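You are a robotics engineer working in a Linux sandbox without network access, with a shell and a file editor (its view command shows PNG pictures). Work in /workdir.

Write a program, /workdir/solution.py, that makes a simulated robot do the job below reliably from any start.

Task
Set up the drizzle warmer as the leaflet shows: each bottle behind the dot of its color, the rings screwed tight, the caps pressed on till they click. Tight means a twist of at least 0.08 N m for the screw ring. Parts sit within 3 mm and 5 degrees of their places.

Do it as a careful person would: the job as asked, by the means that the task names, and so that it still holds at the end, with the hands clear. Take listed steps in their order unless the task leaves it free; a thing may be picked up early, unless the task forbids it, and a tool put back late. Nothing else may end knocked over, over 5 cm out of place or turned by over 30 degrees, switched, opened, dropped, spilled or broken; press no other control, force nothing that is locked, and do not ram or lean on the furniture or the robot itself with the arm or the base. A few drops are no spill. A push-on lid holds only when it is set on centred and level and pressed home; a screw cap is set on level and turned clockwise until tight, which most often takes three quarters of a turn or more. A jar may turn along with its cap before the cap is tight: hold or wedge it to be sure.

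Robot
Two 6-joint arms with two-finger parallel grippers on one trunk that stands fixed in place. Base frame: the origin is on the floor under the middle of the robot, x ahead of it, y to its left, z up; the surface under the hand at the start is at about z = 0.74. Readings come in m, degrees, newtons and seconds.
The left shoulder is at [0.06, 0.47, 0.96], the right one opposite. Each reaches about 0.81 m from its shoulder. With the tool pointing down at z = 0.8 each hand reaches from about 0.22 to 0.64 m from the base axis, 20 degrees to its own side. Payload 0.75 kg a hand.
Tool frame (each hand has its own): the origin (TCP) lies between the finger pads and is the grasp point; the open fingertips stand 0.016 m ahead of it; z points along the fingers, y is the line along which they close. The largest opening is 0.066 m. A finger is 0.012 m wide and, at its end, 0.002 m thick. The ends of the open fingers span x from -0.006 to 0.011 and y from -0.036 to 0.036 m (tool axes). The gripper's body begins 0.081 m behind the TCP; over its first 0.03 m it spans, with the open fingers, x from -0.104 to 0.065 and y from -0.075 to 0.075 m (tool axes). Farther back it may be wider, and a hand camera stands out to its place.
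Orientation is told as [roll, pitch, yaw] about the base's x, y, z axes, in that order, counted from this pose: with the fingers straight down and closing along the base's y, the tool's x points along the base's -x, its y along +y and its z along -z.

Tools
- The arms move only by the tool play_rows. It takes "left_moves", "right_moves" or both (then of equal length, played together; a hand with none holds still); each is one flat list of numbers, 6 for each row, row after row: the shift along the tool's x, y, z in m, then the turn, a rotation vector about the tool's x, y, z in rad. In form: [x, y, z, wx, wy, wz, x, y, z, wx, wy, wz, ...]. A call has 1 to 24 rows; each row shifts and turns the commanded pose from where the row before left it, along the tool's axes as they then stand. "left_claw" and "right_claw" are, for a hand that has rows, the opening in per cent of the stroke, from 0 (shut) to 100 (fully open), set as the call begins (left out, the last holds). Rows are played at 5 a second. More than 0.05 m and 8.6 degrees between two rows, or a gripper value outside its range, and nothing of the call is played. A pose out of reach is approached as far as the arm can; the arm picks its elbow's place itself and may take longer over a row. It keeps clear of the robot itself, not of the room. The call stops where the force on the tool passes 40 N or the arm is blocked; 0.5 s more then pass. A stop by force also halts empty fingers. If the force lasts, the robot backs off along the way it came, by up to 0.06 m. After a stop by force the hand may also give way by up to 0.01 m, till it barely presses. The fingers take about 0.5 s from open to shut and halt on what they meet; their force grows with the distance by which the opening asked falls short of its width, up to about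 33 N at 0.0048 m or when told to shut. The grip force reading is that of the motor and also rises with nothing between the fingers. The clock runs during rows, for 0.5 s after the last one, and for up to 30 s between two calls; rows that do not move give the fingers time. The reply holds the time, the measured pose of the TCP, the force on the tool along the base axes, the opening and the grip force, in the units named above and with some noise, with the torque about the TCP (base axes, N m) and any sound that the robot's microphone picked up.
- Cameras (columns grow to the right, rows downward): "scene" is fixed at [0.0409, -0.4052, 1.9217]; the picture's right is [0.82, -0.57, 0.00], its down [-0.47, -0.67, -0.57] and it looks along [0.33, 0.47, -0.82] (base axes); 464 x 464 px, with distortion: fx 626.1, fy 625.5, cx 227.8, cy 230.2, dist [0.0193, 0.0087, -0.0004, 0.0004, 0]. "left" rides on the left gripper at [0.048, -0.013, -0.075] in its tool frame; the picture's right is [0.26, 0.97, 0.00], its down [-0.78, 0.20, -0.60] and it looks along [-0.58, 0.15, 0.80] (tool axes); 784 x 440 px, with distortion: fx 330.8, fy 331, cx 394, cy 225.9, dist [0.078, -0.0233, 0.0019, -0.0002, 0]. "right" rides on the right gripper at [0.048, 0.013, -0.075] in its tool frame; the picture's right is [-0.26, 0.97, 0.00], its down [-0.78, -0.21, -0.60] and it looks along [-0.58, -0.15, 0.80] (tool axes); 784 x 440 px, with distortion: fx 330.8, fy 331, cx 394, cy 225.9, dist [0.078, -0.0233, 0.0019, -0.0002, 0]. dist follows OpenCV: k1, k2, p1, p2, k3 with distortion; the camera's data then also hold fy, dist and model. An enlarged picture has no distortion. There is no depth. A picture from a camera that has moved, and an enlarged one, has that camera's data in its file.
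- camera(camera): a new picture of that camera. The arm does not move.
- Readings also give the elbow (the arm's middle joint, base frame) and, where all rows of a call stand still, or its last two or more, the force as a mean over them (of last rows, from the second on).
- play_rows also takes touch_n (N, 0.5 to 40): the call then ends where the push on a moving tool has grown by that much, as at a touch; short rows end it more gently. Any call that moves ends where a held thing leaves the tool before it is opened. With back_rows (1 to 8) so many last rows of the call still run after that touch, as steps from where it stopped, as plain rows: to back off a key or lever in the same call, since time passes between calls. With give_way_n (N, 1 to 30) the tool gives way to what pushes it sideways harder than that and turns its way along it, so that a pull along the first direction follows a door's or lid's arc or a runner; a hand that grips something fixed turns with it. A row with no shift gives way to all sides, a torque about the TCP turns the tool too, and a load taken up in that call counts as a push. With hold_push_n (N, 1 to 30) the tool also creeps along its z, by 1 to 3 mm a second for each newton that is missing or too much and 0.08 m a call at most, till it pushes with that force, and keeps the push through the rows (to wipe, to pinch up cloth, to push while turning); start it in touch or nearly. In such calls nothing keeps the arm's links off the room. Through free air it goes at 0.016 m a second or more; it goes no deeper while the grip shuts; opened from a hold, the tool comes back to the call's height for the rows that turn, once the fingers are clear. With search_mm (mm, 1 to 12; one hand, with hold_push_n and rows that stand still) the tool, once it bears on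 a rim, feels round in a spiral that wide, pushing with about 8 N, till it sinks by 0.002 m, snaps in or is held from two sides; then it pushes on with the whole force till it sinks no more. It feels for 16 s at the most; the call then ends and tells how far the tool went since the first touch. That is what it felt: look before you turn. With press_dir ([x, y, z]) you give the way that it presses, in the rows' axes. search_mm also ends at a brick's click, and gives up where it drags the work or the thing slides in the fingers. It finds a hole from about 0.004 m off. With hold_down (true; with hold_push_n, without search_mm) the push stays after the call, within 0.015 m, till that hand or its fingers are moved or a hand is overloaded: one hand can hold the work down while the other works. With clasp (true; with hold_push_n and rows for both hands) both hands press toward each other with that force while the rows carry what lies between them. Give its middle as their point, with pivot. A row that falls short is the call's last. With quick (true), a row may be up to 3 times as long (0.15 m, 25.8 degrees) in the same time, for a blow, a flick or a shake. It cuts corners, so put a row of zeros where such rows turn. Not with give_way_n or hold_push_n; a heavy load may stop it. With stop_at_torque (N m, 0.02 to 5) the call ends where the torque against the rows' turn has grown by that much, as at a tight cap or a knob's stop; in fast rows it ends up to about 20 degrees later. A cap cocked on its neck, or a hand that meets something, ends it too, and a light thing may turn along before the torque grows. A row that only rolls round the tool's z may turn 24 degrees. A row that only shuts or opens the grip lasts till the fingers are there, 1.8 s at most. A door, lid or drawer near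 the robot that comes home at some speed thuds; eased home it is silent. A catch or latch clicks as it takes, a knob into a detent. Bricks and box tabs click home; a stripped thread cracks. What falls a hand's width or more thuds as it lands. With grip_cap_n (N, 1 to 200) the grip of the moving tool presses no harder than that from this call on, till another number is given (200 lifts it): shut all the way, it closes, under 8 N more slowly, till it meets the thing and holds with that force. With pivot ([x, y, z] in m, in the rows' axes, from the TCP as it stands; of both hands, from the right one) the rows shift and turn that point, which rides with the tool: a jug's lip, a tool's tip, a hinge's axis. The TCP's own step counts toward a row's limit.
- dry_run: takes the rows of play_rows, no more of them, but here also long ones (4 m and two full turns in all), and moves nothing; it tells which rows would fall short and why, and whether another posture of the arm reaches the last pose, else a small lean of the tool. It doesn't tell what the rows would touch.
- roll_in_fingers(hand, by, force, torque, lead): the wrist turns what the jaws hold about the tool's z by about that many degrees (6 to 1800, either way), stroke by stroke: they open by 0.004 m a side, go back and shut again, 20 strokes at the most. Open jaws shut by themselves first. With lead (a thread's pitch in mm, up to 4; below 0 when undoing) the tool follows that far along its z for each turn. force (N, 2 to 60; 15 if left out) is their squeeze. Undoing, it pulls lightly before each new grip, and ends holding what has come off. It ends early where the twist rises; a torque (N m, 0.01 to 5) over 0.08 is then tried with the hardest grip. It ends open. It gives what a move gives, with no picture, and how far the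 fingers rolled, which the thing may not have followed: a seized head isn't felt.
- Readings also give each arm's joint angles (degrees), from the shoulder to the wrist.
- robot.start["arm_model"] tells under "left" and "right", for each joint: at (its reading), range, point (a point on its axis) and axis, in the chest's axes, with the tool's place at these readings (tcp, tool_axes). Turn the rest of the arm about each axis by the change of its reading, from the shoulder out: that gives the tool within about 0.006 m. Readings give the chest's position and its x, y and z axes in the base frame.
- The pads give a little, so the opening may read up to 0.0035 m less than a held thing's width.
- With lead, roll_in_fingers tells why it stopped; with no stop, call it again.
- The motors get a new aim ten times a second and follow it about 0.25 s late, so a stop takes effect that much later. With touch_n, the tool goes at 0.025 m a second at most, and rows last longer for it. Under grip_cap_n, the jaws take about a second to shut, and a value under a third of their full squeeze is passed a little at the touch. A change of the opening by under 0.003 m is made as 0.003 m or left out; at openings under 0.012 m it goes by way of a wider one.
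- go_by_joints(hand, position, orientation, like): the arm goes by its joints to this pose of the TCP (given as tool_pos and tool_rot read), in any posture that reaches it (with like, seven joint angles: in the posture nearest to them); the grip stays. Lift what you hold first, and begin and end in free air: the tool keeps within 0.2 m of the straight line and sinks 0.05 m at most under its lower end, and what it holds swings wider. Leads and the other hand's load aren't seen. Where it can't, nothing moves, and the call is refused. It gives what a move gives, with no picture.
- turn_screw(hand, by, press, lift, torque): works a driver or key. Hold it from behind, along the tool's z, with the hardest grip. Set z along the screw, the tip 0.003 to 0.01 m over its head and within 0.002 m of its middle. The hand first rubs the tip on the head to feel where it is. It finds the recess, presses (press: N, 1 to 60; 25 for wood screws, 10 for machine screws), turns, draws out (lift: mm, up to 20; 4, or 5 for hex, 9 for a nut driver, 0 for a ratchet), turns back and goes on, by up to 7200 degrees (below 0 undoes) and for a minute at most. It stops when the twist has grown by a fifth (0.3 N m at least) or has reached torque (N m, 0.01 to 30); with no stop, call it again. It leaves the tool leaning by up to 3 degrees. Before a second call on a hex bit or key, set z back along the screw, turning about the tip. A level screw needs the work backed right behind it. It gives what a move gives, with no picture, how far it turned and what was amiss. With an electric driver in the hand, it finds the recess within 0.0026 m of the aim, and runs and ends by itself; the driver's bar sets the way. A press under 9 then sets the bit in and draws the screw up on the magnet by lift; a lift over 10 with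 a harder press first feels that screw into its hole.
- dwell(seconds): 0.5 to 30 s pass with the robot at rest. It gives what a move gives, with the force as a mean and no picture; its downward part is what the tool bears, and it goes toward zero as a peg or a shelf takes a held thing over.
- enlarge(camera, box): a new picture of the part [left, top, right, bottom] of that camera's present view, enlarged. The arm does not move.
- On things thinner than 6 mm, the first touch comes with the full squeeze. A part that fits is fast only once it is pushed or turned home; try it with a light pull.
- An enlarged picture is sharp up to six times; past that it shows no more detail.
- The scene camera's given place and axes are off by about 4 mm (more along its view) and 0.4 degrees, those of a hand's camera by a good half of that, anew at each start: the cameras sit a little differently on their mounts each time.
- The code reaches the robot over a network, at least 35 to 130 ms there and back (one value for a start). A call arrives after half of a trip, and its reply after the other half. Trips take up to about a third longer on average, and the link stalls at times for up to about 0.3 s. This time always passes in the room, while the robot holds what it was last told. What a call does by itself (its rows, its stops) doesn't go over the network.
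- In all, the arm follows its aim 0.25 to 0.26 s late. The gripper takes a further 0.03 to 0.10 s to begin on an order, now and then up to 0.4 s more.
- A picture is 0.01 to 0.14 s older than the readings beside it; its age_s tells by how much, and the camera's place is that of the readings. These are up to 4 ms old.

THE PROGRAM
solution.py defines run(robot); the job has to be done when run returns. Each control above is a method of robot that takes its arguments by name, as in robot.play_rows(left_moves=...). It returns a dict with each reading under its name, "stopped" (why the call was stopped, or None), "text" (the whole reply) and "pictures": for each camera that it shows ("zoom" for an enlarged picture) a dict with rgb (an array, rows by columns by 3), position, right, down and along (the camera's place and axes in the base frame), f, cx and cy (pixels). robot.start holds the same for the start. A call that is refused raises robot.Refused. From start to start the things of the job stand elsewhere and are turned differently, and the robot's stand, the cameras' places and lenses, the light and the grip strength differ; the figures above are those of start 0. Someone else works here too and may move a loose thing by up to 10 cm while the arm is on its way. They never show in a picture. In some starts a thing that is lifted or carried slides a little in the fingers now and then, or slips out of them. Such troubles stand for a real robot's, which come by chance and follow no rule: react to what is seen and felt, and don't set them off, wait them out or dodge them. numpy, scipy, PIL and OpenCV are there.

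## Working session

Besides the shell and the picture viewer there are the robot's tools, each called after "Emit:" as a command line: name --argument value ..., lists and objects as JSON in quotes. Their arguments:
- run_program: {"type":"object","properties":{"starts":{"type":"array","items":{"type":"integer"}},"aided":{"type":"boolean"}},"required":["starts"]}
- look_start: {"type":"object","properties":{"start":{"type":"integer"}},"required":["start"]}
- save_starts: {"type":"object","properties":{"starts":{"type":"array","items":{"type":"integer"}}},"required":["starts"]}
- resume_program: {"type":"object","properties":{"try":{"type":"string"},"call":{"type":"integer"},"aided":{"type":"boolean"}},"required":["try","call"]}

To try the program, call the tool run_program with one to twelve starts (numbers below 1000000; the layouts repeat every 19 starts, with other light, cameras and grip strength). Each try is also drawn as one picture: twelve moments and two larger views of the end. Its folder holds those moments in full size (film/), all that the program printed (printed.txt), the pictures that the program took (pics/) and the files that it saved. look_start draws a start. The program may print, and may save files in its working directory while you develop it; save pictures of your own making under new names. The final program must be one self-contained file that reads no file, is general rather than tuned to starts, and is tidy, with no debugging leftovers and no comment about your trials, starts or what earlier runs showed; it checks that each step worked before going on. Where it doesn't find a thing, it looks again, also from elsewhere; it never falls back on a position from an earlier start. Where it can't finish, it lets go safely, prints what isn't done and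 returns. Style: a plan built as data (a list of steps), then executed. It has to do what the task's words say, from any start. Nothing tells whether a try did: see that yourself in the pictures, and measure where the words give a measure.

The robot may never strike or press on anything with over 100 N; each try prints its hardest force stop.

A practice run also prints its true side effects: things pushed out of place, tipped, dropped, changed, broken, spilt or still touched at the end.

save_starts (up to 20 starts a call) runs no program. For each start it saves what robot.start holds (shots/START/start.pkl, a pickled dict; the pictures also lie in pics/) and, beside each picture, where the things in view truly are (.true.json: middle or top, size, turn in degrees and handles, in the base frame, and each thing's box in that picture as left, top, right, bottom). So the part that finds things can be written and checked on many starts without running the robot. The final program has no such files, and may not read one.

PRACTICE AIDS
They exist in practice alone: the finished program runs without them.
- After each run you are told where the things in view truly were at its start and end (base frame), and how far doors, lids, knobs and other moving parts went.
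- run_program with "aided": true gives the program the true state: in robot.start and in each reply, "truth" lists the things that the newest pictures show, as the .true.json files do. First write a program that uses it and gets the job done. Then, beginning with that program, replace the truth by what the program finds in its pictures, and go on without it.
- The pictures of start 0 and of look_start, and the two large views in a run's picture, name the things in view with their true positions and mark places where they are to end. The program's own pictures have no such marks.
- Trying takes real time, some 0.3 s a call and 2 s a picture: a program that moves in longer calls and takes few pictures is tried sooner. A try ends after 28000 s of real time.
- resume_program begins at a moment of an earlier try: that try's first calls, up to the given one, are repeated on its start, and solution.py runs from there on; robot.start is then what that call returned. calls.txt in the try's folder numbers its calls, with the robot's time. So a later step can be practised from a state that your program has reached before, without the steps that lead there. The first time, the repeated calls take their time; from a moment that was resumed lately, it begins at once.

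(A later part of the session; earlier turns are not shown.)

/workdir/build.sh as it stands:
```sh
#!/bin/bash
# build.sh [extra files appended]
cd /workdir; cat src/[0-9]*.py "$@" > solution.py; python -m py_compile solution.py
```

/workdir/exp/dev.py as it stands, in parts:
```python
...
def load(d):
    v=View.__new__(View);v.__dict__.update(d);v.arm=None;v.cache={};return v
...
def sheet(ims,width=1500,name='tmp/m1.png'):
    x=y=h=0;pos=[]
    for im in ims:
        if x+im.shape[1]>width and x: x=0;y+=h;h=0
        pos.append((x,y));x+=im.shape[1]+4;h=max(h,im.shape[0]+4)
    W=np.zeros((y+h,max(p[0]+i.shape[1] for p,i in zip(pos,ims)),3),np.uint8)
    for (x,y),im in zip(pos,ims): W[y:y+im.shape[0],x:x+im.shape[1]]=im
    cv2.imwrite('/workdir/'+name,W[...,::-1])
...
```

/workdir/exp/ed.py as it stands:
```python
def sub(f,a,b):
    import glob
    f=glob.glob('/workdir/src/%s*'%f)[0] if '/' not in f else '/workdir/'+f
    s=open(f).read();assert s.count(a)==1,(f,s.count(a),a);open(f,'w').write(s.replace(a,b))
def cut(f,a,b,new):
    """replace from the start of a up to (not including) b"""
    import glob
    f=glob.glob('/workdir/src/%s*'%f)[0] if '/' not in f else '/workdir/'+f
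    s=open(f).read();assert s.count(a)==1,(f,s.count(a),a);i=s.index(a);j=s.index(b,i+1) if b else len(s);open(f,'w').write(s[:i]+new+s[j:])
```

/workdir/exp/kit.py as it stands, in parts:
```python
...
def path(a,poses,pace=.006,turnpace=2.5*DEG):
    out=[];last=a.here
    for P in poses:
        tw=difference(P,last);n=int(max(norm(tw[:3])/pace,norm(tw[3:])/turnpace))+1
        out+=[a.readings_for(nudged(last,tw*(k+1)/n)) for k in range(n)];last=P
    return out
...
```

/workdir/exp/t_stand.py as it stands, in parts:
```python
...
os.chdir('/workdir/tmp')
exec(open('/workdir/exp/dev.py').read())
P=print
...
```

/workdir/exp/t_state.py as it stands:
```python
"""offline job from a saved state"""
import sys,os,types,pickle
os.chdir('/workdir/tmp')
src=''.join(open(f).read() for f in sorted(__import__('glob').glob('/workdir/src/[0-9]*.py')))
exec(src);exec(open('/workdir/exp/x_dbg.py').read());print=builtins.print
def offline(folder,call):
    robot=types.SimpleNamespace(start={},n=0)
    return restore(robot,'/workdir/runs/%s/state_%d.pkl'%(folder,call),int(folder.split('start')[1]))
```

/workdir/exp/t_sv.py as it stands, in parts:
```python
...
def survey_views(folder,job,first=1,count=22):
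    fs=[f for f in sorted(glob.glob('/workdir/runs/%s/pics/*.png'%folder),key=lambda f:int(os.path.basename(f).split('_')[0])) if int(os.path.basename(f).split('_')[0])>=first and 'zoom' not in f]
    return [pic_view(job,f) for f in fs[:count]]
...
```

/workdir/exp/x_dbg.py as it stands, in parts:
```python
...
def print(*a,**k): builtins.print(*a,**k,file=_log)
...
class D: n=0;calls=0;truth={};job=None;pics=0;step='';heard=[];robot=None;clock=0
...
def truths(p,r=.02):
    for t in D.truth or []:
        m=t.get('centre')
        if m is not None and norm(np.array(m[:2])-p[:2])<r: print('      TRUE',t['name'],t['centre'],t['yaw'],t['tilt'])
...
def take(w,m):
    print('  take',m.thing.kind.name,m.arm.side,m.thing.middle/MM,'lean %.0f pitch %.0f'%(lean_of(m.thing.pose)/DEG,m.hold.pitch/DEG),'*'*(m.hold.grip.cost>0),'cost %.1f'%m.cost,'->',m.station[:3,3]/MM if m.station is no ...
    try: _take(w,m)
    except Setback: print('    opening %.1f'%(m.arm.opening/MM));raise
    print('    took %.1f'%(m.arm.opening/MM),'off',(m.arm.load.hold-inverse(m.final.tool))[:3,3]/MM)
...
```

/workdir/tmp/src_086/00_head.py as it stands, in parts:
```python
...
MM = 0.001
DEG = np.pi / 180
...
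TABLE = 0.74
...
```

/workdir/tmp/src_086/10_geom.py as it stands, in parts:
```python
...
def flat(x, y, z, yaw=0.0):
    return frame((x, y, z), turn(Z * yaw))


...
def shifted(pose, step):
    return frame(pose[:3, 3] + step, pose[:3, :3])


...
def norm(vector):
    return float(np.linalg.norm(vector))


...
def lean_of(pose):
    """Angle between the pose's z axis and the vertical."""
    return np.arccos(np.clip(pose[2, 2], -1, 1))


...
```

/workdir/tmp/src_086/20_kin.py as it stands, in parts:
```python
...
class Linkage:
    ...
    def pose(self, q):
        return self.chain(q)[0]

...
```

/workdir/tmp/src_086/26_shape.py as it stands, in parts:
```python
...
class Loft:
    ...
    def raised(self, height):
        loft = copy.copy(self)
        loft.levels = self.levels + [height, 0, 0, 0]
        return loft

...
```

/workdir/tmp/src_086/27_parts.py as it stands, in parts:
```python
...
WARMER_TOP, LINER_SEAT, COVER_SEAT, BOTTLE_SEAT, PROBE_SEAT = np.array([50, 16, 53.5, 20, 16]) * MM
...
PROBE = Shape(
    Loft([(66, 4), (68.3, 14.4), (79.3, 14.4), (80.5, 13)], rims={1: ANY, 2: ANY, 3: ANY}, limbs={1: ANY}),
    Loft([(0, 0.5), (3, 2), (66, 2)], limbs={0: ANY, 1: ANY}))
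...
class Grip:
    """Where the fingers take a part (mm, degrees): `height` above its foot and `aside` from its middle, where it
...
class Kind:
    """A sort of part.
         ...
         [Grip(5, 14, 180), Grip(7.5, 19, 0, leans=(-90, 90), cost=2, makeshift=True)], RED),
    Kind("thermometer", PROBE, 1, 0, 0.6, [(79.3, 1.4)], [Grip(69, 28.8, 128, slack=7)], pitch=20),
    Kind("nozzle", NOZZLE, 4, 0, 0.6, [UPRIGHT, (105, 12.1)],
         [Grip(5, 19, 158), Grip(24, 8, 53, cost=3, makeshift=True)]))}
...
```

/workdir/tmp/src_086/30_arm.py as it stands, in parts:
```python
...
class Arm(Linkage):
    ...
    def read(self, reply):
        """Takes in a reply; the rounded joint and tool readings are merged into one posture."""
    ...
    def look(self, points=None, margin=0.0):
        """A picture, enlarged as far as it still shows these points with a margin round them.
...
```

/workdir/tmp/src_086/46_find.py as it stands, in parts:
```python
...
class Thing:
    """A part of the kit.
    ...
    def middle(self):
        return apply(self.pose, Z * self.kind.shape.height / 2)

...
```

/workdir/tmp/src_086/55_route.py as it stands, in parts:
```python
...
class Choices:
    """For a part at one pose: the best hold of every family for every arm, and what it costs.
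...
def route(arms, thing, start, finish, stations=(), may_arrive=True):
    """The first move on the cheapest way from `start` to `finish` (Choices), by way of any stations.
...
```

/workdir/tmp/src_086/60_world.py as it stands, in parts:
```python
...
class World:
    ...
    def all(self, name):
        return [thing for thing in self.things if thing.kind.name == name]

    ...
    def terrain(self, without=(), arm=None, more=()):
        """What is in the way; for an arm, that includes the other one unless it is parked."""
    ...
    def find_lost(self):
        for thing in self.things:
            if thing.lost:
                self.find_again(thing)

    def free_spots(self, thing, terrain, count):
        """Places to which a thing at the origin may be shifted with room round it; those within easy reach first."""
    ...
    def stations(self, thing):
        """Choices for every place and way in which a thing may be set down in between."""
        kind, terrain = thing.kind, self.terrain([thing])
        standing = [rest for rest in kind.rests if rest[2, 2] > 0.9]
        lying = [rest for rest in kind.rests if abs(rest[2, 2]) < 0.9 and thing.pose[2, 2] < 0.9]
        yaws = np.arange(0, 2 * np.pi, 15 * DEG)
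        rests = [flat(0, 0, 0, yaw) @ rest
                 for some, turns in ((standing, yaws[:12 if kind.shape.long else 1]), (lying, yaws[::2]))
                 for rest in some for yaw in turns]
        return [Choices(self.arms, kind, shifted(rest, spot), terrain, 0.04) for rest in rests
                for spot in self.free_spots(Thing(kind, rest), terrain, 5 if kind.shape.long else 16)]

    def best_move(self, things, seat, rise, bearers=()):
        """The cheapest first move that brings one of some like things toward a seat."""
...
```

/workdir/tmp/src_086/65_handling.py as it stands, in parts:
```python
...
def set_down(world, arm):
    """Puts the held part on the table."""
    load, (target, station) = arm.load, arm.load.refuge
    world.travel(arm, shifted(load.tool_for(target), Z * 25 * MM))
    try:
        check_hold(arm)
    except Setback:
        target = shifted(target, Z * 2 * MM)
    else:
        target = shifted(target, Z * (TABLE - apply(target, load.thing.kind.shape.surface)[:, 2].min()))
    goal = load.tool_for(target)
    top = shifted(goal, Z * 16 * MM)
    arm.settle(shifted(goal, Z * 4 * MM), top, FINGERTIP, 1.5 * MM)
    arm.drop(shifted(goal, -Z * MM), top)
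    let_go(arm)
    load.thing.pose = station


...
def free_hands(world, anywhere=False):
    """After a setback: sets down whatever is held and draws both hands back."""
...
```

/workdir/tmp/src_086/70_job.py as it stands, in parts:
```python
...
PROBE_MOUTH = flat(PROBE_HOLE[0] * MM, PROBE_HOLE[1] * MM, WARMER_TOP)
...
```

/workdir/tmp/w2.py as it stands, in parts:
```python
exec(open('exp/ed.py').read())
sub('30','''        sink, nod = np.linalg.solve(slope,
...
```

```bash
cd /workdir && cat > exp/t_th.py <<'EOF'
exec(open('/workdir/exp/t_state.py').read());P=print
import time
def one(fc):
    f,c=fc
    job=offline(f,c);w=job.world;probes=w.all('thermometer');depth=WARMER_TOP-PROBE_SEAT;t=time.time()
    for early in np.array([0, 8, 16]) * MM:
        goal = raised(job.one("warmer").pose @ PROBE_MOUTH, early - depth)
        if Choices(w.arms, probes[0].kind, goal, w.terrain(probes), 0.045 - early).cost.min() < 8: break
    if len(sys.argv)>1: probes[0].pose=flat(.36,.1,TABLE,c)@probes[0].kind.rests[int(sys.argv[1])]
    s=f
    for _ in range(5):
        m=w.best_move(probes,goal,.045-early);T=m.target@m.final.tool
        s+=' | %s pitch %.0f cost %.1f lean %.0f tilt %.0f'%(m.arm.side,m.hold.pitch/DEG,m.cost,lean_of(m.target)/DEG,np.arccos(-T[2,2])/DEG)
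        if m.station is None or not np.isfinite(m.cost): break
        probes[0].pose=m.station
    return s+' %.0fs'%(time.time()-t)
import multiprocessing as mp
L=[('075_start400',1558),('075_start401',1877),('075_start402',1540),('075_start403',1383),('075_start405',1334),('075_start407',1227),('075_start412',1663),('075_start414',2386),('068_start144',1546),('068_start149',1377),('065_start132',1352),('065_start126',1587)]
with mp.Pool(4) as p: P('\n'.join(p.map(one,L)))
EOF
nproc; python exp/t_th.py; for d in 075_start403 065_start118; do sed -n '/^== 21/,$p' runs/$d/log.txt | head -24 | cut -c1-170; done
```

```text
2
075_start400 | left pitch -82 cost 9.4 lean 79 tilt 3 | right pitch 38 cost 4.3 lean 0 tilt 38 4s
075_start401 | left pitch 45 cost 14.3 lean 0 tilt 45 1s
075_start402 | left pitch 98 cost 8.8 lean 79 tilt 18 | right pitch 38 cost 4.0 lean 0 tilt 38 4s
075_start403 | left pitch -82 cost 9.9 lean 79 tilt 3 | left pitch 38 cost 5.1 lean 0 tilt 38 4s
075_start405 | left pitch 82 cost 9.4 lean 79 tilt 3 | left pitch 38 cost 5.2 lean 0 tilt 38 4s
075_start407 | left pitch 82 cost 9.1 lean 79 tilt 3 | left pitch 38 cost 4.7 lean 0 tilt 38 7s
075_start412 | left pitch 105 cost 12.0 lean 79 tilt 26 | left pitch 45 cost 5.4 lean 0 tilt 45 4s
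075_start414 | left pitch 105 cost 21.1 lean 79 tilt 26 | left pitch 52 cost 13.9 lean 0 tilt 52 4s
068_start144 | left pitch -75 cost 11.1 lean 79 tilt 4 | left pitch 45 cost 6.5 lean 0 tilt 45 4s
068_start149 | left pitch 75 cost 8.5 lean 79 tilt 4 | left pitch 38 cost 4.2 lean 0 tilt 38 4s
065_start132 | left pitch -90 cost 9.0 lean 79 tilt 11 | left pitch 38 cost 4.5 lean 0 tilt 38 4s
065_start126 | left pitch 98 cost 9.0 lean 79 tilt 18 | right pitch 38 cost 4.3 lean 0 tilt 38 3s
== 21 thermometer into its hole call 1383 t 1646 cpu 100 mem 254
  take thermometer left [ 534.7  549.6  748.9] lean 79 pitch -82  cost 9.9 -> [ 269.0   52.0  741.4] call 1383
    f120 take probe sup 0.72 sh 1.00 d [-0.4 -0.5  0.2] [ 0.0  0.0 -0.3]
    took 27.4 off [-0.4  0.0 -0.9]
    f121 check_hold probe sup 0.88 sh 0.85 d [ 0.3 -0.1  0.5] [-0.2  0.1  0.1]
    f122 check_hold probe sup 0.88 sh 0.85 d [ 0.8  0.8 -6.0] [ 4.2 -2.3  0.1]
    f123 check_hold probe sup 0.88 sh 0.84 d [-0.5 -1.6  6.2] [-4.3  2.3  0.1]
    f124 check_hold probe sup 0.68 sh 0.84 d [-1.1 -3.3 10.0] [-7.0  3.6  0.3]
  take thermometer left [ 288.8   86.3  748.9] lean 79 pitch 38  cost 5.1 -> seat call 1410
    f125 take probe sup 0.30 sh 1.00 d [-3.9  0.2  0.0] [ 0.0 -0.0  5.7]
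    opening 36.4
thermometer into its hole: the thermometer is not where it was
== 21 thermometer into its hole call 1419 t 1689 cpu 101 mem 245
    find thermometer [(0.46, 79)]
    f126 sightings probe sup 0.00 sh 0.00 d [ 0.0  0.0  0.0] [ 0.0  0.0  0.0]
    find thermometer []
  inspect thermometer [ 288.8   86.3  748.9] True [ 275.4   90.7  748.9] lean 79
  take thermometer left [ 275.4   90.7  748.9] lean 79 pitch 38  cost 5.3 -> seat call 1436
    f127 take probe sup 0.87 sh 1.00 d [-4.1  0.8  0.0] [ 0.0 -0.0 -4.0]
    took 27.4 off [ 0.5  0.0 -0.3]
    f128 check_hold probe sup 0.77 sh 0.79 d [ 0.9  0.9 -0.0] [ 0.4 -0.5 -0.0]
    f129 check_hold probe sup 0.78 sh 0.79 d [-4.8 -1.9 -0.3] [-1.8  4.0  0.2]
    f130 check_hold probe sup 0.60 sh 0.79 d [ 5.0  2.7 -0.5] [ 2.1 -4.2 -0.1]
    f131 check_hold probe sup 0.54 sh 0.78 d [ 9.9  5.0 -1.9] [ 3.9 -8.0 -0.2]
== 21 thermometer into its hole call 1420 t 1734 cpu 123 mem 253
  take thermometer left [ 534.0  549.4  748.9] lean 79 pitch -82  cost 9.9 -> [ 264.0    3.2  741.4] call 1420
    f120 take probe sup 0.68 sh 1.00 d [-0.3  0.2  0.0] [-0.0 -0.0 -0.3]
    took 27.3 off [ 0.2  0.0 -0.4]
    f121 check_hold probe sup 0.88 sh 0.84 d [ 0.2  0.0  0.3] [-0.3  0.1  0.0]
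    f122 check_hold probe sup 0.88 sh 0.84 d [ 0.7  0.9 -6.2] [ 4.1 -2.3  0.0]
    f123 check_hold probe sup 0.88 sh 0.84 d [-0.6 -1.4  6.6] [-4.7  2.5 -0.0]
    f124 check_hold probe sup 0.66 sh 0.84 d [-1.1 -3.1 10.0] [-6.9  3.7  0.3]
  take thermometer left [ 283.8   37.5  748.9] lean 79 pitch 38  cost 5.1 -> seat call 1447
    f125 take probe sup 0.30 sh 0.97 d [-2.2 -0.4  0.0] [-0.0 -0.0  8.8]
    opening 36.3
thermometer into its hole: the thermometer is not where it was
== 21 thermometer into its hole call 1456 t 1778 cpu 124 mem 260
    find thermometer [(0.47, 79)]
    find thermometer []
  inspect thermometer [ 283.8   37.5  748.9] True [ 268.2   41.9  749.0] lean 79
  take thermometer left [ 268.2   41.9  749.0] lean 79 pitch 38  cost 6.3 -> seat call 1473
    f126 take probe sup 0.83 sh 1.00 d [-1.0  0.8  0.0] [ 0.0 -0.0 -1.6]
    took 27.0 off [ 0.1  0.0 -0.4]
    f127 check_hold probe sup 0.77 sh 0.78 d [ 1.6  1.4 -0.3] [ 0.7 -1.0 -0.0]
    f128 check_hold probe sup 0.70 sh 0.79 d [-3.5 -1.0 -0.8] [-1.1  2.9  0.2]
    f129 check_hold probe sup 0.67 sh 0.78 d [ 6.2  3.4 -0.7] [ 2.6 -5.0 -0.2]
    f130 check_hold probe sup 0.67 sh 0.76 d [ 8.5  4.2 -1.0] [ 3.3 -6.8 -0.1]
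    f131 sight warmer sup 0.91 sh 0.42 d [-0.2 -0.4 -0.1] [ 0.0  0.0  0.1]
```

```bash
cd /workdir && sed -n '/    def gaps/,$p' src/50_terrain.py; sed -n '/    def travel/,/    def park/p' src/60_world.py; sed -n '/    def in_place/,/^$/p' src/70_job.py; sed -n '/    def clear_parts/,/^$/p' src/70_job.py; grep -n "set_down" src/*.py; grep -n "STRAY" src/50_terrain.py | head -1
```

```text
    def gaps(self, points, wall_slack=0.0):
        """Distance from points to the nearest thing; beyond FAR only the height above things counts."""
        rows, columns = AREA.cells(points)
        gaps, tallest = self.wall + wall_slack - points[..., 1], self.layers[rows, columns, -1]
        near = (tallest > 0) & (points[..., 2] < TABLE + tallest * MM + 2 * FAR)
        tops = self.layers[rows[near], columns[near]]
        above = np.maximum(points[near][:, 2:] - TABLE - tops * MM, 0)
        gaps[near] = np.minimum(gaps[near], np.where(tops > 0, np.hypot(REACHES[:-1] * AREA.cell, above), 1).min(1))
        return gaps

    def room(self, arm, poses, opening):
        """For every tool pose, the arm's least clearance; that of the palm counts only half."""
        points, pads = arm_points(arm, poses, opening)
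        points[..., 2] -= np.maximum(pads - PALM_PAD, 0)
        floor = points[..., 2] - TABLE
        floor = np.where(pads > 0, floor, np.where(floor > 0.8 * MM, 1, 0))
        return ((np.minimum(self.gaps(points), floor) - np.minimum(pads, PALM_PAD))
                * np.where(pads > 0, 0.55, 1)).min(1)

    def passable(self, arm, poses):
        """Whether the arm, as it is loaded, can sweep through these poses."""
        points, pads = arm_points(arm, poses, arm.opening, *([arm.load.points] if arm.load else []))
        points[..., 2] -= np.maximum(pads - PALM_PAD, 0)
        gaps = np.minimum(self.gaps(points, SWEEP_GAP), points[..., 2] - TABLE)
        return (gaps - np.minimum(pads, PALM_PAD)).min() > SWEEP_GAP


    def travel(self, arm, goal):
        for other in self.arms:
            if other is not arm and not other.load:
                self.park(other)
        self.carry_on(arm, goal)

    def stand_offs(self, arm, pose, offset, sight, hiders):
        """Tool poses that hold the part beside a pose, clear of everything; the best views of `sight` come first."""
        tool, terrain, load, options = shifted(arm.load.tool_for(pose), offset), self.terrain(), arm.load, []
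        for step in lattice((-20, 20, 55), (-70, -35, 0, 35, 70), [0]) @ turn(Z * yaw_of(tool)).T:
            goals = (arm.within_reach(shifted(tool, step + Z * more)) for more in np.arange(0, 0.2, 0.015))
            goal = next((goal for goal in goals if terrain.passable(arm, goal[None])), None)
            if goal is not None:
                seen = Outline(*sight.solid, arm.view_from(goal),
                               [*hiders, Thing(load.thing.kind, goal @ load.hold).solid])
                worth = (1 / (np.linalg.norm((seen.points - pose[:3, 3])[:, :2], axis=1) + 5 * MM)).sum()
                options.append((8 * norm((goal - tool)[:3, 3]) - np.log(worth + 1), goal))
        return [goal for _, goal in sorted(options, key=lambda option: option[0])]

    def carry_on(self, arm, goal):
        goal = arm.within_reach(goal)
        up, *across = self.way(arm, goal)
        arm.parked = False
        if up[2, 3] > arm.here[2, 3] + 4 * MM:
            arm.move(up)
        for last, stop in zip([up] + across, across):
            if norm(difference(stop, last)) > 1e-6 and not arm.go(arm.readings_for(stop)):
                raise Setback(f"the {arm.side} arm was stopped on its way: {arm.reply['stopped']}")
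        if goal[2, 3] < across[-1][2, 3] - 4 * MM:
            arm.move(goal)

    def park(self, arm):
    def in_place(self, thing, place):
        """Whether a part is at its place on the warmer already: it may have slipped there, or been doubted wrongly."""
        thing.seat = self.one("warmer").pose @ place
        if thing.lost:
            self.world.find_again(thing)
        if sits_on(thing, thing.seat):
            thing.pose, thing.placed = thing.seat, True
        return thing.placed

    def clear_parts(self, *coming):
        """Brings forward the small parts that could not be reached once the `coming` ones are in place."""
        world, warmer = self.world, self.one("warmer").pose
        later = [Thing(KINDS[name], warmer @ flat(x * MM, 0, level)) for name in coming for x, level in SEATS[name]]
        world.find_lost()
        for name in ("nozzle", "ring", "cap", "thermometer"):
            for thing in self.loose(name):
                move = world.clearing_move(thing, later)
                if move and np.isfinite(move.cost):
                    take(world, move)
                    set_down(world, move.arm)

src/65_handling.py:115:def set_down(world, arm):
src/65_handling.py:144:        set_down(world, move.arm)
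src/65_handling.py:170:            set_down(world, arm)
src/70_job.py:294:                    set_down(world, move.arm)
26:STRAY = 0.11
```

```bash
cd /workdir && cat > tmp/w3.py <<'EOF'
exec(open('exp/ed.py').read())
sub('27','''    Kind("thermometer", PROBE, 1, 0, 0.6, [(79.3, 1.4)], [Grip(69, 28.8, 128, slack=7)], pitch=20),
''','''    Kind("thermometer", PROBE, 1, 0, 0.6, [(79.3, 1.4), (90, 14.4), (180, 80.5)],
         [Grip(69, 28.8, 135, slack=7)], pitch=20),
''')
sub('60','''and thing.pose[2, 2] < 0.9]
''','''and thing.pose[2, 2] < 0.9][:1]
''')
sub('65','''    """Puts the held part on the table."""''','''    """Puts the held part on the table. The thermometer may rock and roll there, so it is looked for afresh."""''')
sub('65','''    load.thing.pose = station
''','''    load.thing.pose, load.thing.lost = station, load.thing.kind.shape is PROBE
''')
EOF
python tmp/w3.py; sed -i 's/mp.Pool(4)/mp.Pool(2)/' exp/t_th.py; python exp/t_th.py | head -12; echo; python exp/t_th.py 1; echo; python exp/t_th.py 2
```

```text
075_start400 | left pitch -82 cost 9.4 lean 79 tilt 3 | right pitch 38 cost 4.3 lean 0 tilt 38 2s
075_start401 | left pitch 45 cost 14.3 lean 0 tilt 45 0s
075_start402 | left pitch 98 cost 8.8 lean 79 tilt 18 | right pitch 38 cost 4.0 lean 0 tilt 38 2s
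075_start403 | left pitch -82 cost 9.9 lean 79 tilt 3 | left pitch 38 cost 5.1 lean 0 tilt 38 2s
075_start405 | left pitch 82 cost 9.4 lean 79 tilt 3 | left pitch 38 cost 5.2 lean 0 tilt 38 2s
075_start407 | left pitch 82 cost 9.1 lean 79 tilt 3 | left pitch 38 cost 4.7 lean 0 tilt 38 4s
075_start412 | left pitch 105 cost 12.0 lean 79 tilt 26 | left pitch 45 cost 5.4 lean 0 tilt 45 2s
075_start414 | left pitch 105 cost 21.1 lean 79 tilt 26 | left pitch 52 cost 13.9 lean 0 tilt 52 2s
068_start144 | left pitch -75 cost 11.1 lean 79 tilt 4 | left pitch 45 cost 6.5 lean 0 tilt 45 2s
068_start149 | left pitch 75 cost 8.5 lean 79 tilt 4 | left pitch 38 cost 4.2 lean 0 tilt 38 2s
065_start132 | left pitch -90 cost 9.0 lean 79 tilt 11 | left pitch 38 cost 4.5 lean 0 tilt 38 2s
065_start126 | left pitch 98 cost 9.0 lean 79 tilt 18 | right pitch 38 cost 4.3 lean 0 tilt 38 2s

075_start400 | left pitch 98 cost 8.9 lean 79 tilt 18 | right pitch 38 cost 4.0 lean 0 tilt 38 2s
075_start401 | right pitch 52 cost 8.4 lean 0 tilt 52 0s
075_start402 | left pitch 98 cost 8.9 lean 79 tilt 18 | right pitch 38 cost 4.0 lean 0 tilt 38 2s
075_start403 | left pitch -90 cost 9.7 lean 79 tilt 11 | left pitch 38 cost 5.2 lean 0 tilt 38 2s
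075_start405 | left pitch 52 cost 9.2 lean 0 tilt 52 0s
075_start407 | left pitch 52 cost 7.7 lean 0 tilt 52 1s
075_start412 | left pitch 52 cost 8.3 lean 0 tilt 52 0s
075_start414 | left pitch 52 cost 26.6 lean 0 tilt 52 0s
068_start144 | left pitch 82 cost 10.5 lean 79 tilt 3 | left pitch 45 cost 6.2 lean 0 tilt 45 2s
068_start149 | left pitch -90 cost 8.9 lean 79 tilt 11 | left pitch 38 cost 4.2 lean 0 tilt 38 2s
065_start132 | left pitch -90 cost 9.0 lean 79 tilt 11 | left pitch 38 cost 4.5 lean 0 tilt 38 1s
065_start126 | left pitch 90 cost 8.8 lean 79 tilt 11 | right pitch 38 cost 4.3 lean 0 tilt 38 1s

075_start400 | left pitch -128 cost 15.6 lean 87 tilt 41 | right pitch 38 cost 4.4 lean 0 tilt 38 2s
075_start401 | left pitch -128 cost 16.4 lean 87 tilt 41 | left pitch 45 cost 6.1 lean 0 tilt 45 1s
075_start402 | left pitch -128 cost 15.6 lean 87 tilt 41 | right pitch 38 cost 4.4 lean 0 tilt 38 1s
075_start403 | left pitch -128 cost 15.8 lean 87 tilt 41 | left pitch 38 cost 5.2 lean 0 tilt 38 1s
075_start405 | left pitch -128 cost 16.1 lean 87 tilt 41 | left pitch 38 cost 5.3 lean 0 tilt 38 2s
075_start407 | left pitch -128 cost 15.2 lean 87 tilt 41 | left pitch 38 cost 4.5 lean 0 tilt 38 2s
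075_start412 | left pitch -128 cost 15.9 lean 87 tilt 41 | left pitch 45 cost 5.4 lean 0 tilt 45 1s
075_start414 | left pitch -128 cost 24.3 lean 87 tilt 41 | left pitch 52 cost 13.8 lean 0 tilt 52 2s
068_start144 | left pitch -128 cost 16.7 lean 87 tilt 41 | left pitch 45 cost 6.4 lean 0 tilt 45 2s
068_start149 | left pitch -128 cost 15.1 lean 87 tilt 41 | left pitch 38 cost 4.5 lean 0 tilt 38 2s
065_start132 | left pitch -128 cost 15.2 lean 87 tilt 41 | left pitch 38 cost 4.7 lean 0 tilt 38 1s
065_start126 | left pitch -128 cost 15.9 lean 87 tilt 41 | right pitch 38 cost 4.6 lean 0 tilt 38 2s
```

```bash
cd /workdir && cat > exp/x_t.py <<'EOF'
D.limit=520
_wo=work_off
def lay(job,k):
    w=job.world;t=job.one('thermometer');kind=t.kind
    for _ in range(3):
        w.find_lost();terr=w.terrain([t])
        if abs(t.pose[2,2]-kind.rests[k][2,2])<.05: return
        st=[Choices(w.arms,kind,shifted(r,s),terr,.04) for r in [flat(0,0,0,y*DEG)@kind.rests[k] for y in range(0,360,30 if k==1 else 360)] for s in w.free_spots(Thing(kind,r),terr,12)]
        now=Choices(w.arms,kind,t.pose,terr,.05)
        m=route(w.arms,t,now,min(st,key=lambda s:s.cost[0].min()),st,False)
        if not np.isfinite(m.cost): print('  NO LAY',k);return
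        take(w,m);set_down(w,m.arm);m.arm.look();truths(t.middle,.08);w.find_lost();return
def work_off(job,plan):
    D.job=job;u=_wo(job,plan[:1]);t=job.one('thermometer')
    if norm(t.middle[:2]-[.53,.55])>.012:
        for k in (1,2)[:1+(t.middle[0]<.45)]:
            try: lay(job,k)
            except Setback as e: print('  LAY FAILED',e);free_hands(job.world)
    u+=_wo(job,plan[-2:-1]);truths(t.middle,.08);return u
EOF
./build.sh exp/x_dbg.py exp/x_t.py
```

```text
(no output)
```

Emit:
run_program --starts '[4,1,8,6,18]' --aided true

```text
start 4: the program ran to its end; ended at 336 s after 261 calls; force stops 0; side effects: none; picture: runs/087_start4/film.png
truly, at the start (base frame, m): drizzle warmer middle [0.513, 0.25, 0.765], turned -78.0 degrees; warmer liner middle [0.362, 0.186, 0.763], turned 96.0 degrees; warmer cover middle [0.279, 0.254, 0.746], turned -89.0 degrees; pink candy bottle middle [0.384, 0.441, 0.795], turned -68.0 degrees; piping nozzle middle [0.494, 0.019, 0.756], turned 176.0 degrees; white candy bottle middle [0.32, 0.439, 0.795], turned -69.0 degrees; piping nozzle middle [0.588, -0.019, 0.756], turned 173.0 degrees; chocolate bottle middle [0.46, 0.575, 0.795], turned -88.0 degrees; piping nozzle middle [0.316, 0.037, 0.756], turned -47.0 degrees; blue candy bottle middle [0.407, 0.516, 0.795], turned -87.0 degrees; piping nozzle middle [0.238, 0.038, 0.756], turned 89.0 degrees; candy thermometer middle [0.53, 0.552, 0.749], turned 168.0 degrees; screw ring middle [0.258, -0.054, 0.747], turned -83.0 degrees; tip cap middle [0.297, -0.115, 0.749], turned -54.0 degrees; screw ring middle [0.338, -0.047, 0.747], turned 27.0 degrees; tip cap middle [0.366, 0.038, 0.747], turned 119.0 degrees
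truly, at the end (base frame, m): drizzle warmer middle [0.513, 0.25, 0.765], turned -78.0 degrees; warmer liner middle [0.362, 0.186, 0.763], turned 96.0 degrees; warmer cover middle [0.279, 0.254, 0.746], turned -89.0 degrees; pink candy bottle middle [0.384, 0.441, 0.795], turned -68.0 degrees; piping nozzle middle [0.494, 0.019, 0.756], turned 176.0 degrees; white candy bottle middle [0.32, 0.439, 0.795], turned -69.0 degrees; piping nozzle middle [0.588, -0.019, 0.756], turned 173.0 degrees; chocolate bottle middle [0.46, 0.575, 0.795], turned -88.0 degrees; piping nozzle middle [0.316, 0.037, 0.756], turned -47.0 degrees; blue candy bottle middle [0.407, 0.516, 0.795], turned -87.0 degrees; piping nozzle middle [0.238, 0.038, 0.756], turned 89.0 degrees; candy thermometer middle [0.554, 0.12, 0.796], turned 133.0 degrees; screw ring middle [0.258, -0.054, 0.747], turned -83.0 degrees; tip cap middle [0.297, -0.115, 0.749], turned -54.0 degrees; screw ring middle [0.338, -0.047, 0.747], turned 27.0 degrees; tip cap middle [0.366, 0.038, 0.747], turned 119.0 degrees
The warmer is set up.

start 1: the program ran to its end; ended at 587 s after 433 calls; force stops 0; side effects: none; picture: runs/087_start1/film.png
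truly, at the start (base frame, m): drizzle warmer middle [0.51, 0.149, 0.765], turned -88.0 degrees; warmer liner middle [0.372, 0.159, 0.763], turned -96.0 degrees; warmer cover middle [0.271, 0.209, 0.746], turned -96.0 degrees; pink candy bottle middle [0.472, 0.351, 0.795], turned -108.0 degrees; piping nozzle middle [0.468, -0.203, 0.756], turned 176.0 degrees; white candy bottle middle [0.34, 0.375, 0.795], turned -75.0 degrees; piping nozzle middle [0.383, -0.192, 0.756], turned 160.0 degrees; chocolate bottle middle [0.422, 0.469, 0.795], turned -71.0 degrees; piping nozzle middle [0.231, -0.075, 0.756], turned -128.0 degrees; blue candy bottle middle [0.246, 0.475, 0.795], turned -81.0 degrees; piping nozzle middle [0.392, -0.02, 0.756], turned -103.0 degrees; candy thermometer middle [0.396, 0.54, 0.749], turned -129.0 degrees; screw ring middle [0.3, -0.038, 0.747], turned -67.0 degrees; tip cap middle [0.35, -0.051, 0.749], turned -113.0 degrees; screw ring middle [0.272, 0.026, 0.747], turned 178.0 degrees; tip cap middle [0.382, -0.086, 0.749], turned -82.0 degrees
truly, at the end (base frame, m): drizzle warmer middle [0.51, 0.149, 0.765], turned -88.0 degrees; warmer liner middle [0.372, 0.159, 0.763], turned -96.0 degrees; warmer cover middle [0.271, 0.209, 0.746], turned -96.0 degrees; pink candy bottle middle [0.472, 0.351, 0.795], turned -108.0 degrees; piping nozzle middle [0.468, -0.203, 0.756], turned 176.0 degrees; white candy bottle middle [0.34, 0.375, 0.795], turned -75.0 degrees; piping nozzle middle [0.383, -0.192, 0.756], turned 160.0 degrees; chocolate bottle middle [0.422, 0.469, 0.795], turned -71.0 degrees; piping nozzle middle [0.231, -0.075, 0.756], turned -128.0 degrees; blue candy bottle middle [0.246, 0.475, 0.795], turned -81.0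 degrees; piping nozzle middle [0.392, -0.02, 0.756], turned -103.0 degrees; candy thermometer middle [0.529, 0.015, 0.796], turned -148.0 degrees; screw ring middle [0.3, -0.038, 0.747], turned -67.0 degrees; tip cap middle [0.35, -0.051, 0.749], turned -113.0 degrees; screw ring middle [0.272, 0.026, 0.747], turned 178.0 degrees; tip cap middle [0.382, -0.086, 0.749], turned -82.0 degrees
The warmer is set up.

start 8: the program ran to its end; ended at 328 s after 244 calls; force stops 0; side effects: none; picture: runs/087_start8/film.png
truly, at the start (base frame, m): drizzle warmer middle [0.508, 0.318, 0.765], turned -95.0 degrees; warmer liner middle [0.375, 0.33, 0.763], turned -85.0 degrees; warmer cover middle [0.264, 0.279, 0.746], turned -89.0 degrees; pink candy bottle middle [0.377, 0.487, 0.795], turned -80.0 degrees; piping nozzle middle [0.557, -0.104, 0.756], turned 69.0 degrees; white candy bottle middle [0.266, 0.456, 0.795], turned -109.0 degrees; piping nozzle middle [0.224, -0.003, 0.756], turned 29.0 degrees; chocolate bottle middle [0.487, 0.594, 0.795], turned -85.0 degrees; piping nozzle middle [0.479, 0.099, 0.756], turned -25.0 degrees; blue candy bottle middle [0.383, 0.63, 0.795], turned -111.0 degrees; piping nozzle middle [0.291, -0.1, 0.756], turned 84.0 degrees; candy thermometer middle [0.276, 0.62, 0.749], turned 122.0 degrees; screw ring middle [0.387, 0.075, 0.747], turned -87.0 degrees; tip cap middle [0.312, -0.032, 0.749], turned -53.0 degrees; screw ring middle [0.29, 0.028, 0.747], turned -95.0 degrees; tip cap middle [0.247, 0.065, 0.749], turned -120.0 degrees
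truly, at the end (base frame, m): drizzle warmer middle [0.508, 0.318, 0.765], turned -95.0 degrees; warmer liner middle [0.375, 0.33, 0.763], turned -85.0 degrees; warmer cover middle [0.264, 0.279, 0.746], turned -89.0 degrees; pink candy bottle middle [0.377, 0.487, 0.795], turned -80.0 degrees; piping nozzle middle [0.557, -0.104, 0.756], turned 69.0 degrees; white candy bottle middle [0.266, 0.456, 0.795], turned -109.0 degrees; piping nozzle middle [0.224, -0.003, 0.756], turned 29.0 degrees; chocolate bottle middle [0.487, 0.594, 0.795], turned -85.0 degrees; piping nozzle middle [0.479, 0.099, 0.756], turned -25.0 degrees; blue candy bottle middle [0.383, 0.63, 0.795], turned -111.0 degrees; piping nozzle middle [0.291, -0.1, 0.756], turned 84.0 degrees; candy thermometer middle [0.509, 0.183, 0.796], turned -28.0 degrees; screw ring middle [0.387, 0.075, 0.747], turned -87.0 degrees; tip cap middle [0.312, -0.032, 0.749], turned -53.0 degrees; screw ring middle [0.29, 0.028, 0.747], turned -95.0 degrees; tip cap middle [0.247, 0.065, 0.749], turned -120.0 degrees
The warmer is set up.

start 6: the program ran to its end; ended at 436 s after 330 calls; force stops 0; side effects: none; picture: runs/087_start6/film.png
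truly, at the start (base frame, m): drizzle warmer middle [0.521, 0.226, 0.765], turned -93.0 degrees; warmer liner middle [0.415, 0.23, 0.763], turned -90.0 degrees; warmer cover middle [0.319, 0.217, 0.746], turned -92.0 degrees; pink candy bottle middle [0.337, 0.404, 0.795], turned -102.0 degrees; piping nozzle middle [0.449, 0.026, 0.756], turned 151.0 degrees; white candy bottle middle [0.336, 0.462, 0.795], turned 14.0 degrees; piping nozzle middle [0.461, -0.154, 0.756], turned 93.0 degrees; chocolate bottle middle [0.428, 0.475, 0.795], turned -98.0 degrees; piping nozzle middle [0.364, -0.151, 0.756], turned -75.0 degrees; blue candy bottle middle [0.397, 0.595, 0.795], turned -112.0 degrees; piping nozzle middle [0.637, 0.192, 0.756], turned -171.0 degrees; candy thermometer middle [0.555, 0.583, 0.749], turned 98.0 degrees; screw ring middle [0.326, 0.053, 0.747], turned -78.0 degrees; tip cap middle [0.354, -0.081, 0.749], turned -89.0 degrees; screw ring middle [0.388, 0.042, 0.747], turned -95.0 degrees; tip cap middle [0.38, -0.041, 0.749], turned -93.0 degrees
truly, at the end (base frame, m): drizzle warmer middle [0.521, 0.226, 0.765], turned -93.0 degrees; warmer liner middle [0.415, 0.23, 0.763], turned -90.0 degrees; warmer cover middle [0.319, 0.217, 0.746], turned -92.0 degrees; pink candy bottle middle [0.337, 0.404, 0.795], turned -102.0 degrees; piping nozzle middle [0.449, 0.026, 0.756], turned 151.0 degrees; white candy bottle middle [0.336, 0.462, 0.795], turned 14.0 degrees; piping nozzle middle [0.461, -0.154, 0.756], turned 93.0 degrees; chocolate bottle middle [0.428, 0.475, 0.795], turned -98.0 degrees; piping nozzle middle [0.364, -0.151, 0.756], turned -75.0 degrees; blue candy bottle middle [0.397, 0.595, 0.795], turned -112.0 degrees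; piping nozzle middle [0.637, 0.192, 0.756], turned -171.0 degrees; candy thermometer middle [0.529, 0.091, 0.796], turned 50.0 degrees; screw ring middle [0.323, 0.059, 0.747], turned -78.0 degrees; tip cap middle [0.354, -0.081, 0.749], turned -89.0 degrees; screw ring middle [0.388, 0.042, 0.747], turned -95.0 degrees; tip cap middle [0.38, -0.041, 0.749], turned -93.0 degrees
The warmer is set up.

start 18: the program ran to its end; ended at 278 s after 208 calls; force stops 0; side effects: none; picture: runs/087_start18/film.png
truly, at the start (base frame, m): drizzle warmer middle [0.525, 0.219, 0.765], turned -94.0 degrees; warmer liner middle [0.404, 0.234, 0.763], turned -92.0 degrees; warmer cover middle [0.308, 0.229, 0.746], turned -88.0 degrees; pink candy bottle middle [0.447, 0.409, 0.795], turned 87.0 degrees; piping nozzle middle [0.372, 0.023, 0.756], turned -8.0 degrees; white candy bottle middle [0.377, 0.419, 0.795], turned -94.0 degrees; piping nozzle middle [0.589, -0.051, 0.756], turned -97.0 degrees; chocolate bottle middle [0.438, 0.485, 0.795], turned -98.0 degrees; piping nozzle middle [0.341, -0.153, 0.756], turned -136.0 degrees; blue candy bottle middle [0.39, 0.567, 0.795], turned -112.0 degrees; piping nozzle middle [0.43, 0.017, 0.756], turned -31.0 degrees; candy thermometer middle [0.299, 0.434, 0.749], turned -168.0 degrees; screw ring middle [0.318, 0.001, 0.747], turned -91.0 degrees; tip cap middle [0.324, -0.067, 0.749], turned -118.0 degrees; screw ring middle [0.416, -0.041, 0.747], turned -82.0 degrees; tip cap middle [0.514, -0.132, 0.749], turned -88.0 degrees
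truly, at the end (base frame, m): drizzle warmer middle [0.525, 0.219, 0.765], turned -94.0 degrees; warmer liner middle [0.404, 0.234, 0.763], turned -92.0 degrees; warmer cover middle [0.308, 0.229, 0.746], turned -88.0 degrees; pink candy bottle middle [0.447, 0.409, 0.795], turned 87.0 degrees; piping nozzle middle [0.372, 0.023, 0.756], turned -8.0 degrees; white candy bottle middle [0.377, 0.419, 0.795], turned -94.0 degrees; piping nozzle middle [0.589, -0.051, 0.756], turned -97.0 degrees; chocolate bottle middle [0.438, 0.485, 0.795], turned -98.0 degrees; piping nozzle middle [0.341, -0.153, 0.756], turned -136.0 degrees; blue candy bottle middle [0.39, 0.567, 0.795], turned -112.0 degrees; piping nozzle middle [0.43, 0.017, 0.756], turned -31.0 degrees; candy thermometer middle [0.529, 0.083, 0.796], turned 51.0 degrees; screw ring middle [0.318, 0.001, 0.747], turned -91.0 degrees; tip cap middle [0.324, -0.067, 0.749], turned -118.0 degrees; screw ring middle [0.416, -0.041, 0.747], turned -82.0 degrees; tip cap middle [0.514, -0.132, 0.749], turned -88.0 degrees
The warmer is set up.
```

```bash
cd /workdir && ./build.sh; for d in runs/087_*; do echo "#### $d"; sed -n '/take thermometer/,$p' $d/log.txt | grep -v "check_hold\|settle left\|set_on\|sight \|aim_at" | cut -c1-130; done
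```

```text
#### runs/087_start1
  take thermometer left [ 396.6  537.7  748.8] lean 79 pitch 98  cost 35.0 -> [ 291.4  521.4  754.4] call 110
    f1 take probe sup 0.73 sh 0.67 d [ 0.2 -0.0 -0.1] [ 0.0  0.0 -0.6]
    took 27.0 off [ 0.1  0.0  0.1]
      TRUE candy thermometer [0.324, 0.503, 0.749] 57.0 79
    find thermometer [(0.47, 79)]
    find thermometer []
  inspect thermometer [ 326.3  501.3  754.4] True [ 324.6  501.9  748.9] lean 79
  NO LAY 2
== 21 thermometer into its hole call 166 t 224 cpu 93 mem 324
  take thermometer left [ 324.6  501.9  748.9] lean 79 pitch 90  cost 10.8 -> [ 526.5  335.7  741.4] call 166
    f6 take probe sup 0.75 sh 0.69 d [-1.0 -0.3 -0.0] [-0.0 -0.0  0.9]
    took 27.0 off [ 0.3  0.0 -0.3]
    find thermometer [(0.64, 79)]
  inspect thermometer [ 546.2  370.0  748.9] True [ 546.9  369.2  748.4] lean 79
  take thermometer left [ 546.9  369.2  748.4] lean 79 pitch 45  cost 5.4 -> seat call 217
    f11 take probe sup 0.70 sh 1.00 d [-0.4 -0.7 -0.2] [ 0.0 -0.0 -0.1]
    drop miss [ -8.6  -2.0 -13.3]
    lower miss [-11.7   0.2 -11.8] F [  3.6   2.6  17.9]
    opening 36.0
thermometer into its hole: the fingers did not get down beside the thermometer
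== 21 thermometer into its hole call 239 t 321 cpu 104 mem 324
    find thermometer [(0.54, 90)]
    f12 sightings probe sup 0.00 sh 0.00 d [ 0.0  0.0  0.0] [ 0.0  0.0  0.0]
    find thermometer [(0.44, 180)]
  inspect thermometer [ 546.6  368.4  748.3] True [ 557.6  362.2  754.0] lean 90
  take thermometer left [ 557.6  362.2  754.0] lean 90 pitch 112  cost 14.7 -> [295.0 -79.2 741.4] call 260
    f13 take probe sup 0.68 sh 0.66 d [-0.9 -0.3 -0.2] [-0.0  0.0 -0.1]
    took 27.0 off [ 0.1  0.0 -0.5]
    find thermometer [(0.81, 79)]
  inspect thermometer [ 295.0 -118.7  748.9] True [ 293.9 -118.5  748.4] lean 79
  take thermometer right [ 293.9 -118.5  748.4] lean 79 pitch -82  cost 8.3 -> [ 530.8 -151.2  741.4] call 312
    f18 take probe sup 0.78 sh 1.00 d [-0.3 -0.1  0.1] [ 0.0 -0.0  0.1]
    took 27.0 off [ 0.2  0.0 -0.2]
    find thermometer [(0.56, 79)]
    find thermometer []
  inspect thermometer [ 491.2 -151.2  748.9] True [ 491.2 -151.9  748.6] lean 79
  take thermometer right [ 491.2 -151.9  748.6] lean 79 pitch 38  cost 4.2 -> seat call 366
    f23 take probe sup 0.75 sh 1.00 d [ 0.6  0.6 -0.0] [-0.0 -0.0  0.1]
    took 27.0 off [-0.1  0.0 -0.4]
    REFUSED go_by_joints it found no way there; nothing moved
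    lower miss [-1.8 -1.7 -2.8] F [ 1.6  1.2  9.4]
    f34 put_thermometer probe sup 0.66 sh 1.00 d [ 0.2  0.3 -0.7] [-1.1  1.2  0.0]
      TRUE candy thermometer [0.529, 0.015, 0.796] -148.0 2
      TRUE screw ring [0.548, -0.044, 0.747] -103.0 0
The warmer is set up.
calls 433 clock 587.0 real 581
#### runs/087_start18
  take thermometer left [ 302.3  435.4  748.7] lean 79 pitch 82  cost 13.9 -> [ 321.3  449.0  754.4] call 92
    f9 take probe sup 0.66 sh 0.73 d [ 0.5 -0.2  0.0] [-0.0  0.0  0.3]
    took 27.6 off [ 0.2  0.0 -0.3]
      TRUE white candy bottle [0.377, 0.419, 0.795] -94.0 0
      TRUE candy thermometer [0.317, 0.409, 0.749] -8.0 79
    find thermometer [(0.59, 79)]
    find thermometer []
  inspect thermometer [ 321.3  408.8  754.4] True [ 320.3  409.8  748.7] lean 79
  NO LAY 2
== 21 thermometer into its hole call 144 t 199 cpu 76 mem 295
  take thermometer left [ 320.3  409.8  748.7] lean 79 pitch 45  cost 4.5 -> seat call 144
    f14 take probe sup 0.79 sh 1.00 d [-0.2  0.8 -0.1] [ 0.0  0.0  0.1]
    took 27.4 off [ 0.1  0.0 -0.2]
    drop miss [ 0.8 -1.8  3.5]
    lower miss [-2.6  0.7 -2.0] F [-4.2  2.8  8.9]
    f25 put_thermometer probe sup 0.62 sh 1.00 d [ 0.6  0.2 -0.4] [-0.1  1.1  0.0]
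      TRUE candy thermometer [0.529, 0.083, 0.796] 51.0 1
The warmer is set up.
calls 208 clock 277.6 real 418
#### runs/087_start4
  take thermometer left [ 534.8  550.4  748.9] lean 79 pitch -60  cost 17.3 -> [ 336.2 -165.8  741.4] call 107
    f1 take probe sup 0.75 sh 1.00 d [-0.6  0.0  0.4] [ 0.0  0.0 -0.9]
    took 27.2 off [-0.2  0.0  0.3]
    find thermometer [(0.66, 79)]
  inspect thermometer [ 336.2 -126.2  748.9] True [ 337.7 -126.6  748.6] lean 79
  take thermometer left [ 337.7 -126.6  748.6] lean 79 pitch 52  cost 8.0 -> seat call 165
    f6 take probe sup 0.77 sh 0.95 d [ 1.3 -0.4 -0.0] [ 0.0  0.0  0.8]
    took 27.5 off [ 0.5  0.0 -0.9]
    REFUSED go_by_joints it found no way there; nothing moved
    drop miss [-0.5  1.4 -5.2]
    lower miss [-1.7 -1.0 -2.4] F [-4.4  5.7  9.9]
    f21 put_thermometer probe sup 0.61 sh 1.00 d [ 0.1  0.3 -0.4] [ 0.3 -0.6  0.0]
      TRUE candy thermometer [0.554, 0.12, 0.796] 133.0 1
The warmer is set up.
calls 261 clock 335.7 real 591
#### runs/087_start6
  take thermometer left [ 551.2  582.0  748.8] lean 79 pitch 90  cost 21.6 -> [ 386.4  430.1  754.4] call 89
    f1 take probe sup 0.77 sh 0.69 d [-0.8 -0.6  0.0] [-0.0  0.0  0.3]
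    took 26.7 off [ 0.1  0.0 -1.0]
      TRUE chocolate bottle [0.428, 0.475, 0.795] -98.0 0
      TRUE candy thermometer [0.423, 0.413, 0.749] 57.0 79
    find thermometer [(0.64, 79)]
  inspect thermometer [ 421.2  410.0  754.4] True [ 419.5  411.2  748.8] lean 79
== 21 thermometer into its hole call 144 t 188 cpu 71 mem 295
  take thermometer left [ 419.5  411.2  748.8] lean 79 pitch 82  cost 10.7 -> [ 283.2   11.0  741.4] call 144
    f6 take probe sup 0.64 sh 0.72 d [-0.5  0.1  0.1] [ 0.0 -0.0  0.1]
    took 26.7 off [-0.3  0.0 -0.1]
    find thermometer [(0.67, 79)]
  inspect thermometer [317.5  -8.7 748.9] True [319.1 -10.4 748.5] lean 79
  take thermometer right [319.1 -10.4 748.5] lean 79 pitch 45  cost 5.9 -> seat call 195
    f11 take probe sup 0.91 sh 1.00 d [-0.1  0.4 -0.1] [ 0.0 -0.0 -0.8]
    opening 0.0
thermometer into its hole: the fingers did not close on the thermometer
== 21 thermometer into its hole call 221 t 292 cpu 82 mem 314
    find thermometer [(0.46, 79)]
    f12 sightings probe sup 0.00 sh 0.00 d [ 0.0  0.0  0.0] [ 0.0  0.0  0.0]
    find thermometer []
    find thermometer [(0.62, 79)]
  inspect thermometer [318.7 -10.5 748.5] True [ 320.5   33.4  748.7] lean 79
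  take thermometer left [ 320.5   33.4  748.7] lean 79 pitch 52  cost 10.6 -> seat call 261
    f13 take probe sup 0.79 sh 0.84 d [-1.1  1.0 -0.1] [ 0.0 -0.0 -0.6]
    took 27.0 off [ 0.3  0.0 -0.7]
    lower miss [-0.7  1.9 -2.6] F [-5.6  3.6 10.7]
    f24 put_thermometer probe sup 0.69 sh 1.00 d [ 0.2 -0.3  0.0] [ 0.1  0.8  0.0]
      TRUE candy thermometer [0.529, 0.091, 0.796] 50.0 1
The warmer is set up.
calls 330 clock 435.9 real 498
#### runs/087_start8
  take thermometer left [ 273.7  618.8  748.5] lean 79 pitch 82  cost 11.8 -> [ 299.9  123.6  754.4] call 112
    f1 take probe sup 0.75 sh 0.76 d [-0.3 -0.1  0.1] [ 0.0 -0.0  0.3]
    took 26.9 off [ 0.4  0.0 -0.3]
      TRUE candy thermometer [0.319, 0.092, 0.749] 27.0 79
      TRUE screw ring [0.387, 0.075, 0.747] -87.0 0
      TRUE screw ring [0.29, 0.028, 0.747] -95.0 0
      TRUE tip cap [0.247, 0.065, 0.749] -120.0 0
    find thermometer [(0.72, 79)]
  inspect thermometer [ 320.0   88.8  754.4] True [ 319.2   90.2  748.7] lean 79
  NO LAY 2
== 21 thermometer into its hole call 169 t 235 cpu 101 mem 313
  take thermometer left [ 319.2   90.2  748.7] lean 79 pitch 52  cost 9.2 -> seat call 169
    f6 take probe sup 0.82 sh 1.00 d [-0.2  0.7  0.1] [-0.0  0.0 -0.0]
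    took 26.9 off [ 0.6  0.0 -0.1]
    lower miss [-0.3  0.9 -2.3] F [-14.9   3.9  12.9]
    f17 put_thermometer probe sup 0.57 sh 1.00 d [ 0.1 -0.5  0.2] [-1.2  1.0 -0.0]
      TRUE candy thermometer [0.509, 0.183, 0.796] -28.0 2
The warmer is set up.
calls 244 clock 328.0 real 532
```

```bash
cd /workdir && cp tmp/src_086/65_handling.py src/ && cat > tmp/w4.py <<'EOF'
exec(open('exp/ed.py').read())
sub('27','''[(79.3, 1.4), (90, 14.4), (180, 80.5)],
         [Grip(69, 28.8, 135, slack=7)], pitch=20),
''','''[(79.3, 1.4), (90, 14.4)], [Grip(69, 28.8, 128, slack=7)], pitch=20),
''')
EOF
python tmp/w4.py; ./build.sh; diff tmp/solution_final_candidate2.py solution.py
cat > exp/ends.py <<'EOF'
import sys,glob,os
exec(open('/workdir/exp/dev.py').read())
ims=[]
for r in sys.argv[1:]:
    fs=sorted(glob.glob('/workdir/runs/%s/pics/*.png'%r),key=lambda f:int(os.path.basename(f).split('_')[0]))[-3:]
    for f in fs:
        im=cv2.resize(cv2.imread(f)[...,::-1],None,fx=.75,fy=.75,interpolation=cv2.INTER_AREA);cv2.putText(im,r,(4,20),0,.6,(255,255,0),2);ims.append(im)
sheet(ims,1780)
EOF
python exp/ends.py 086_start571 086_start573 086_start591 086_start604
```

```text
693c693
<     Kind("thermometer", PROBE, 1, 0, 0.6, [(79.3, 1.4)], [Grip(69, 28.8, 128, slack=7)], pitch=20),
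---
>     Kind("thermometer", PROBE, 1, 0, 0.6, [(79.3, 1.4), (90, 14.4)], [Grip(69, 28.8, 128, slack=7)], pitch=20),
2105c2105
<         lying = [rest for rest in kind.rests if abs(rest[2, 2]) < 0.9 and thing.pose[2, 2] < 0.9]
---
>         lying = [rest for rest in kind.rests if abs(rest[2, 2]) < 0.9 and thing.pose[2, 2] < 0.9][:1]
```

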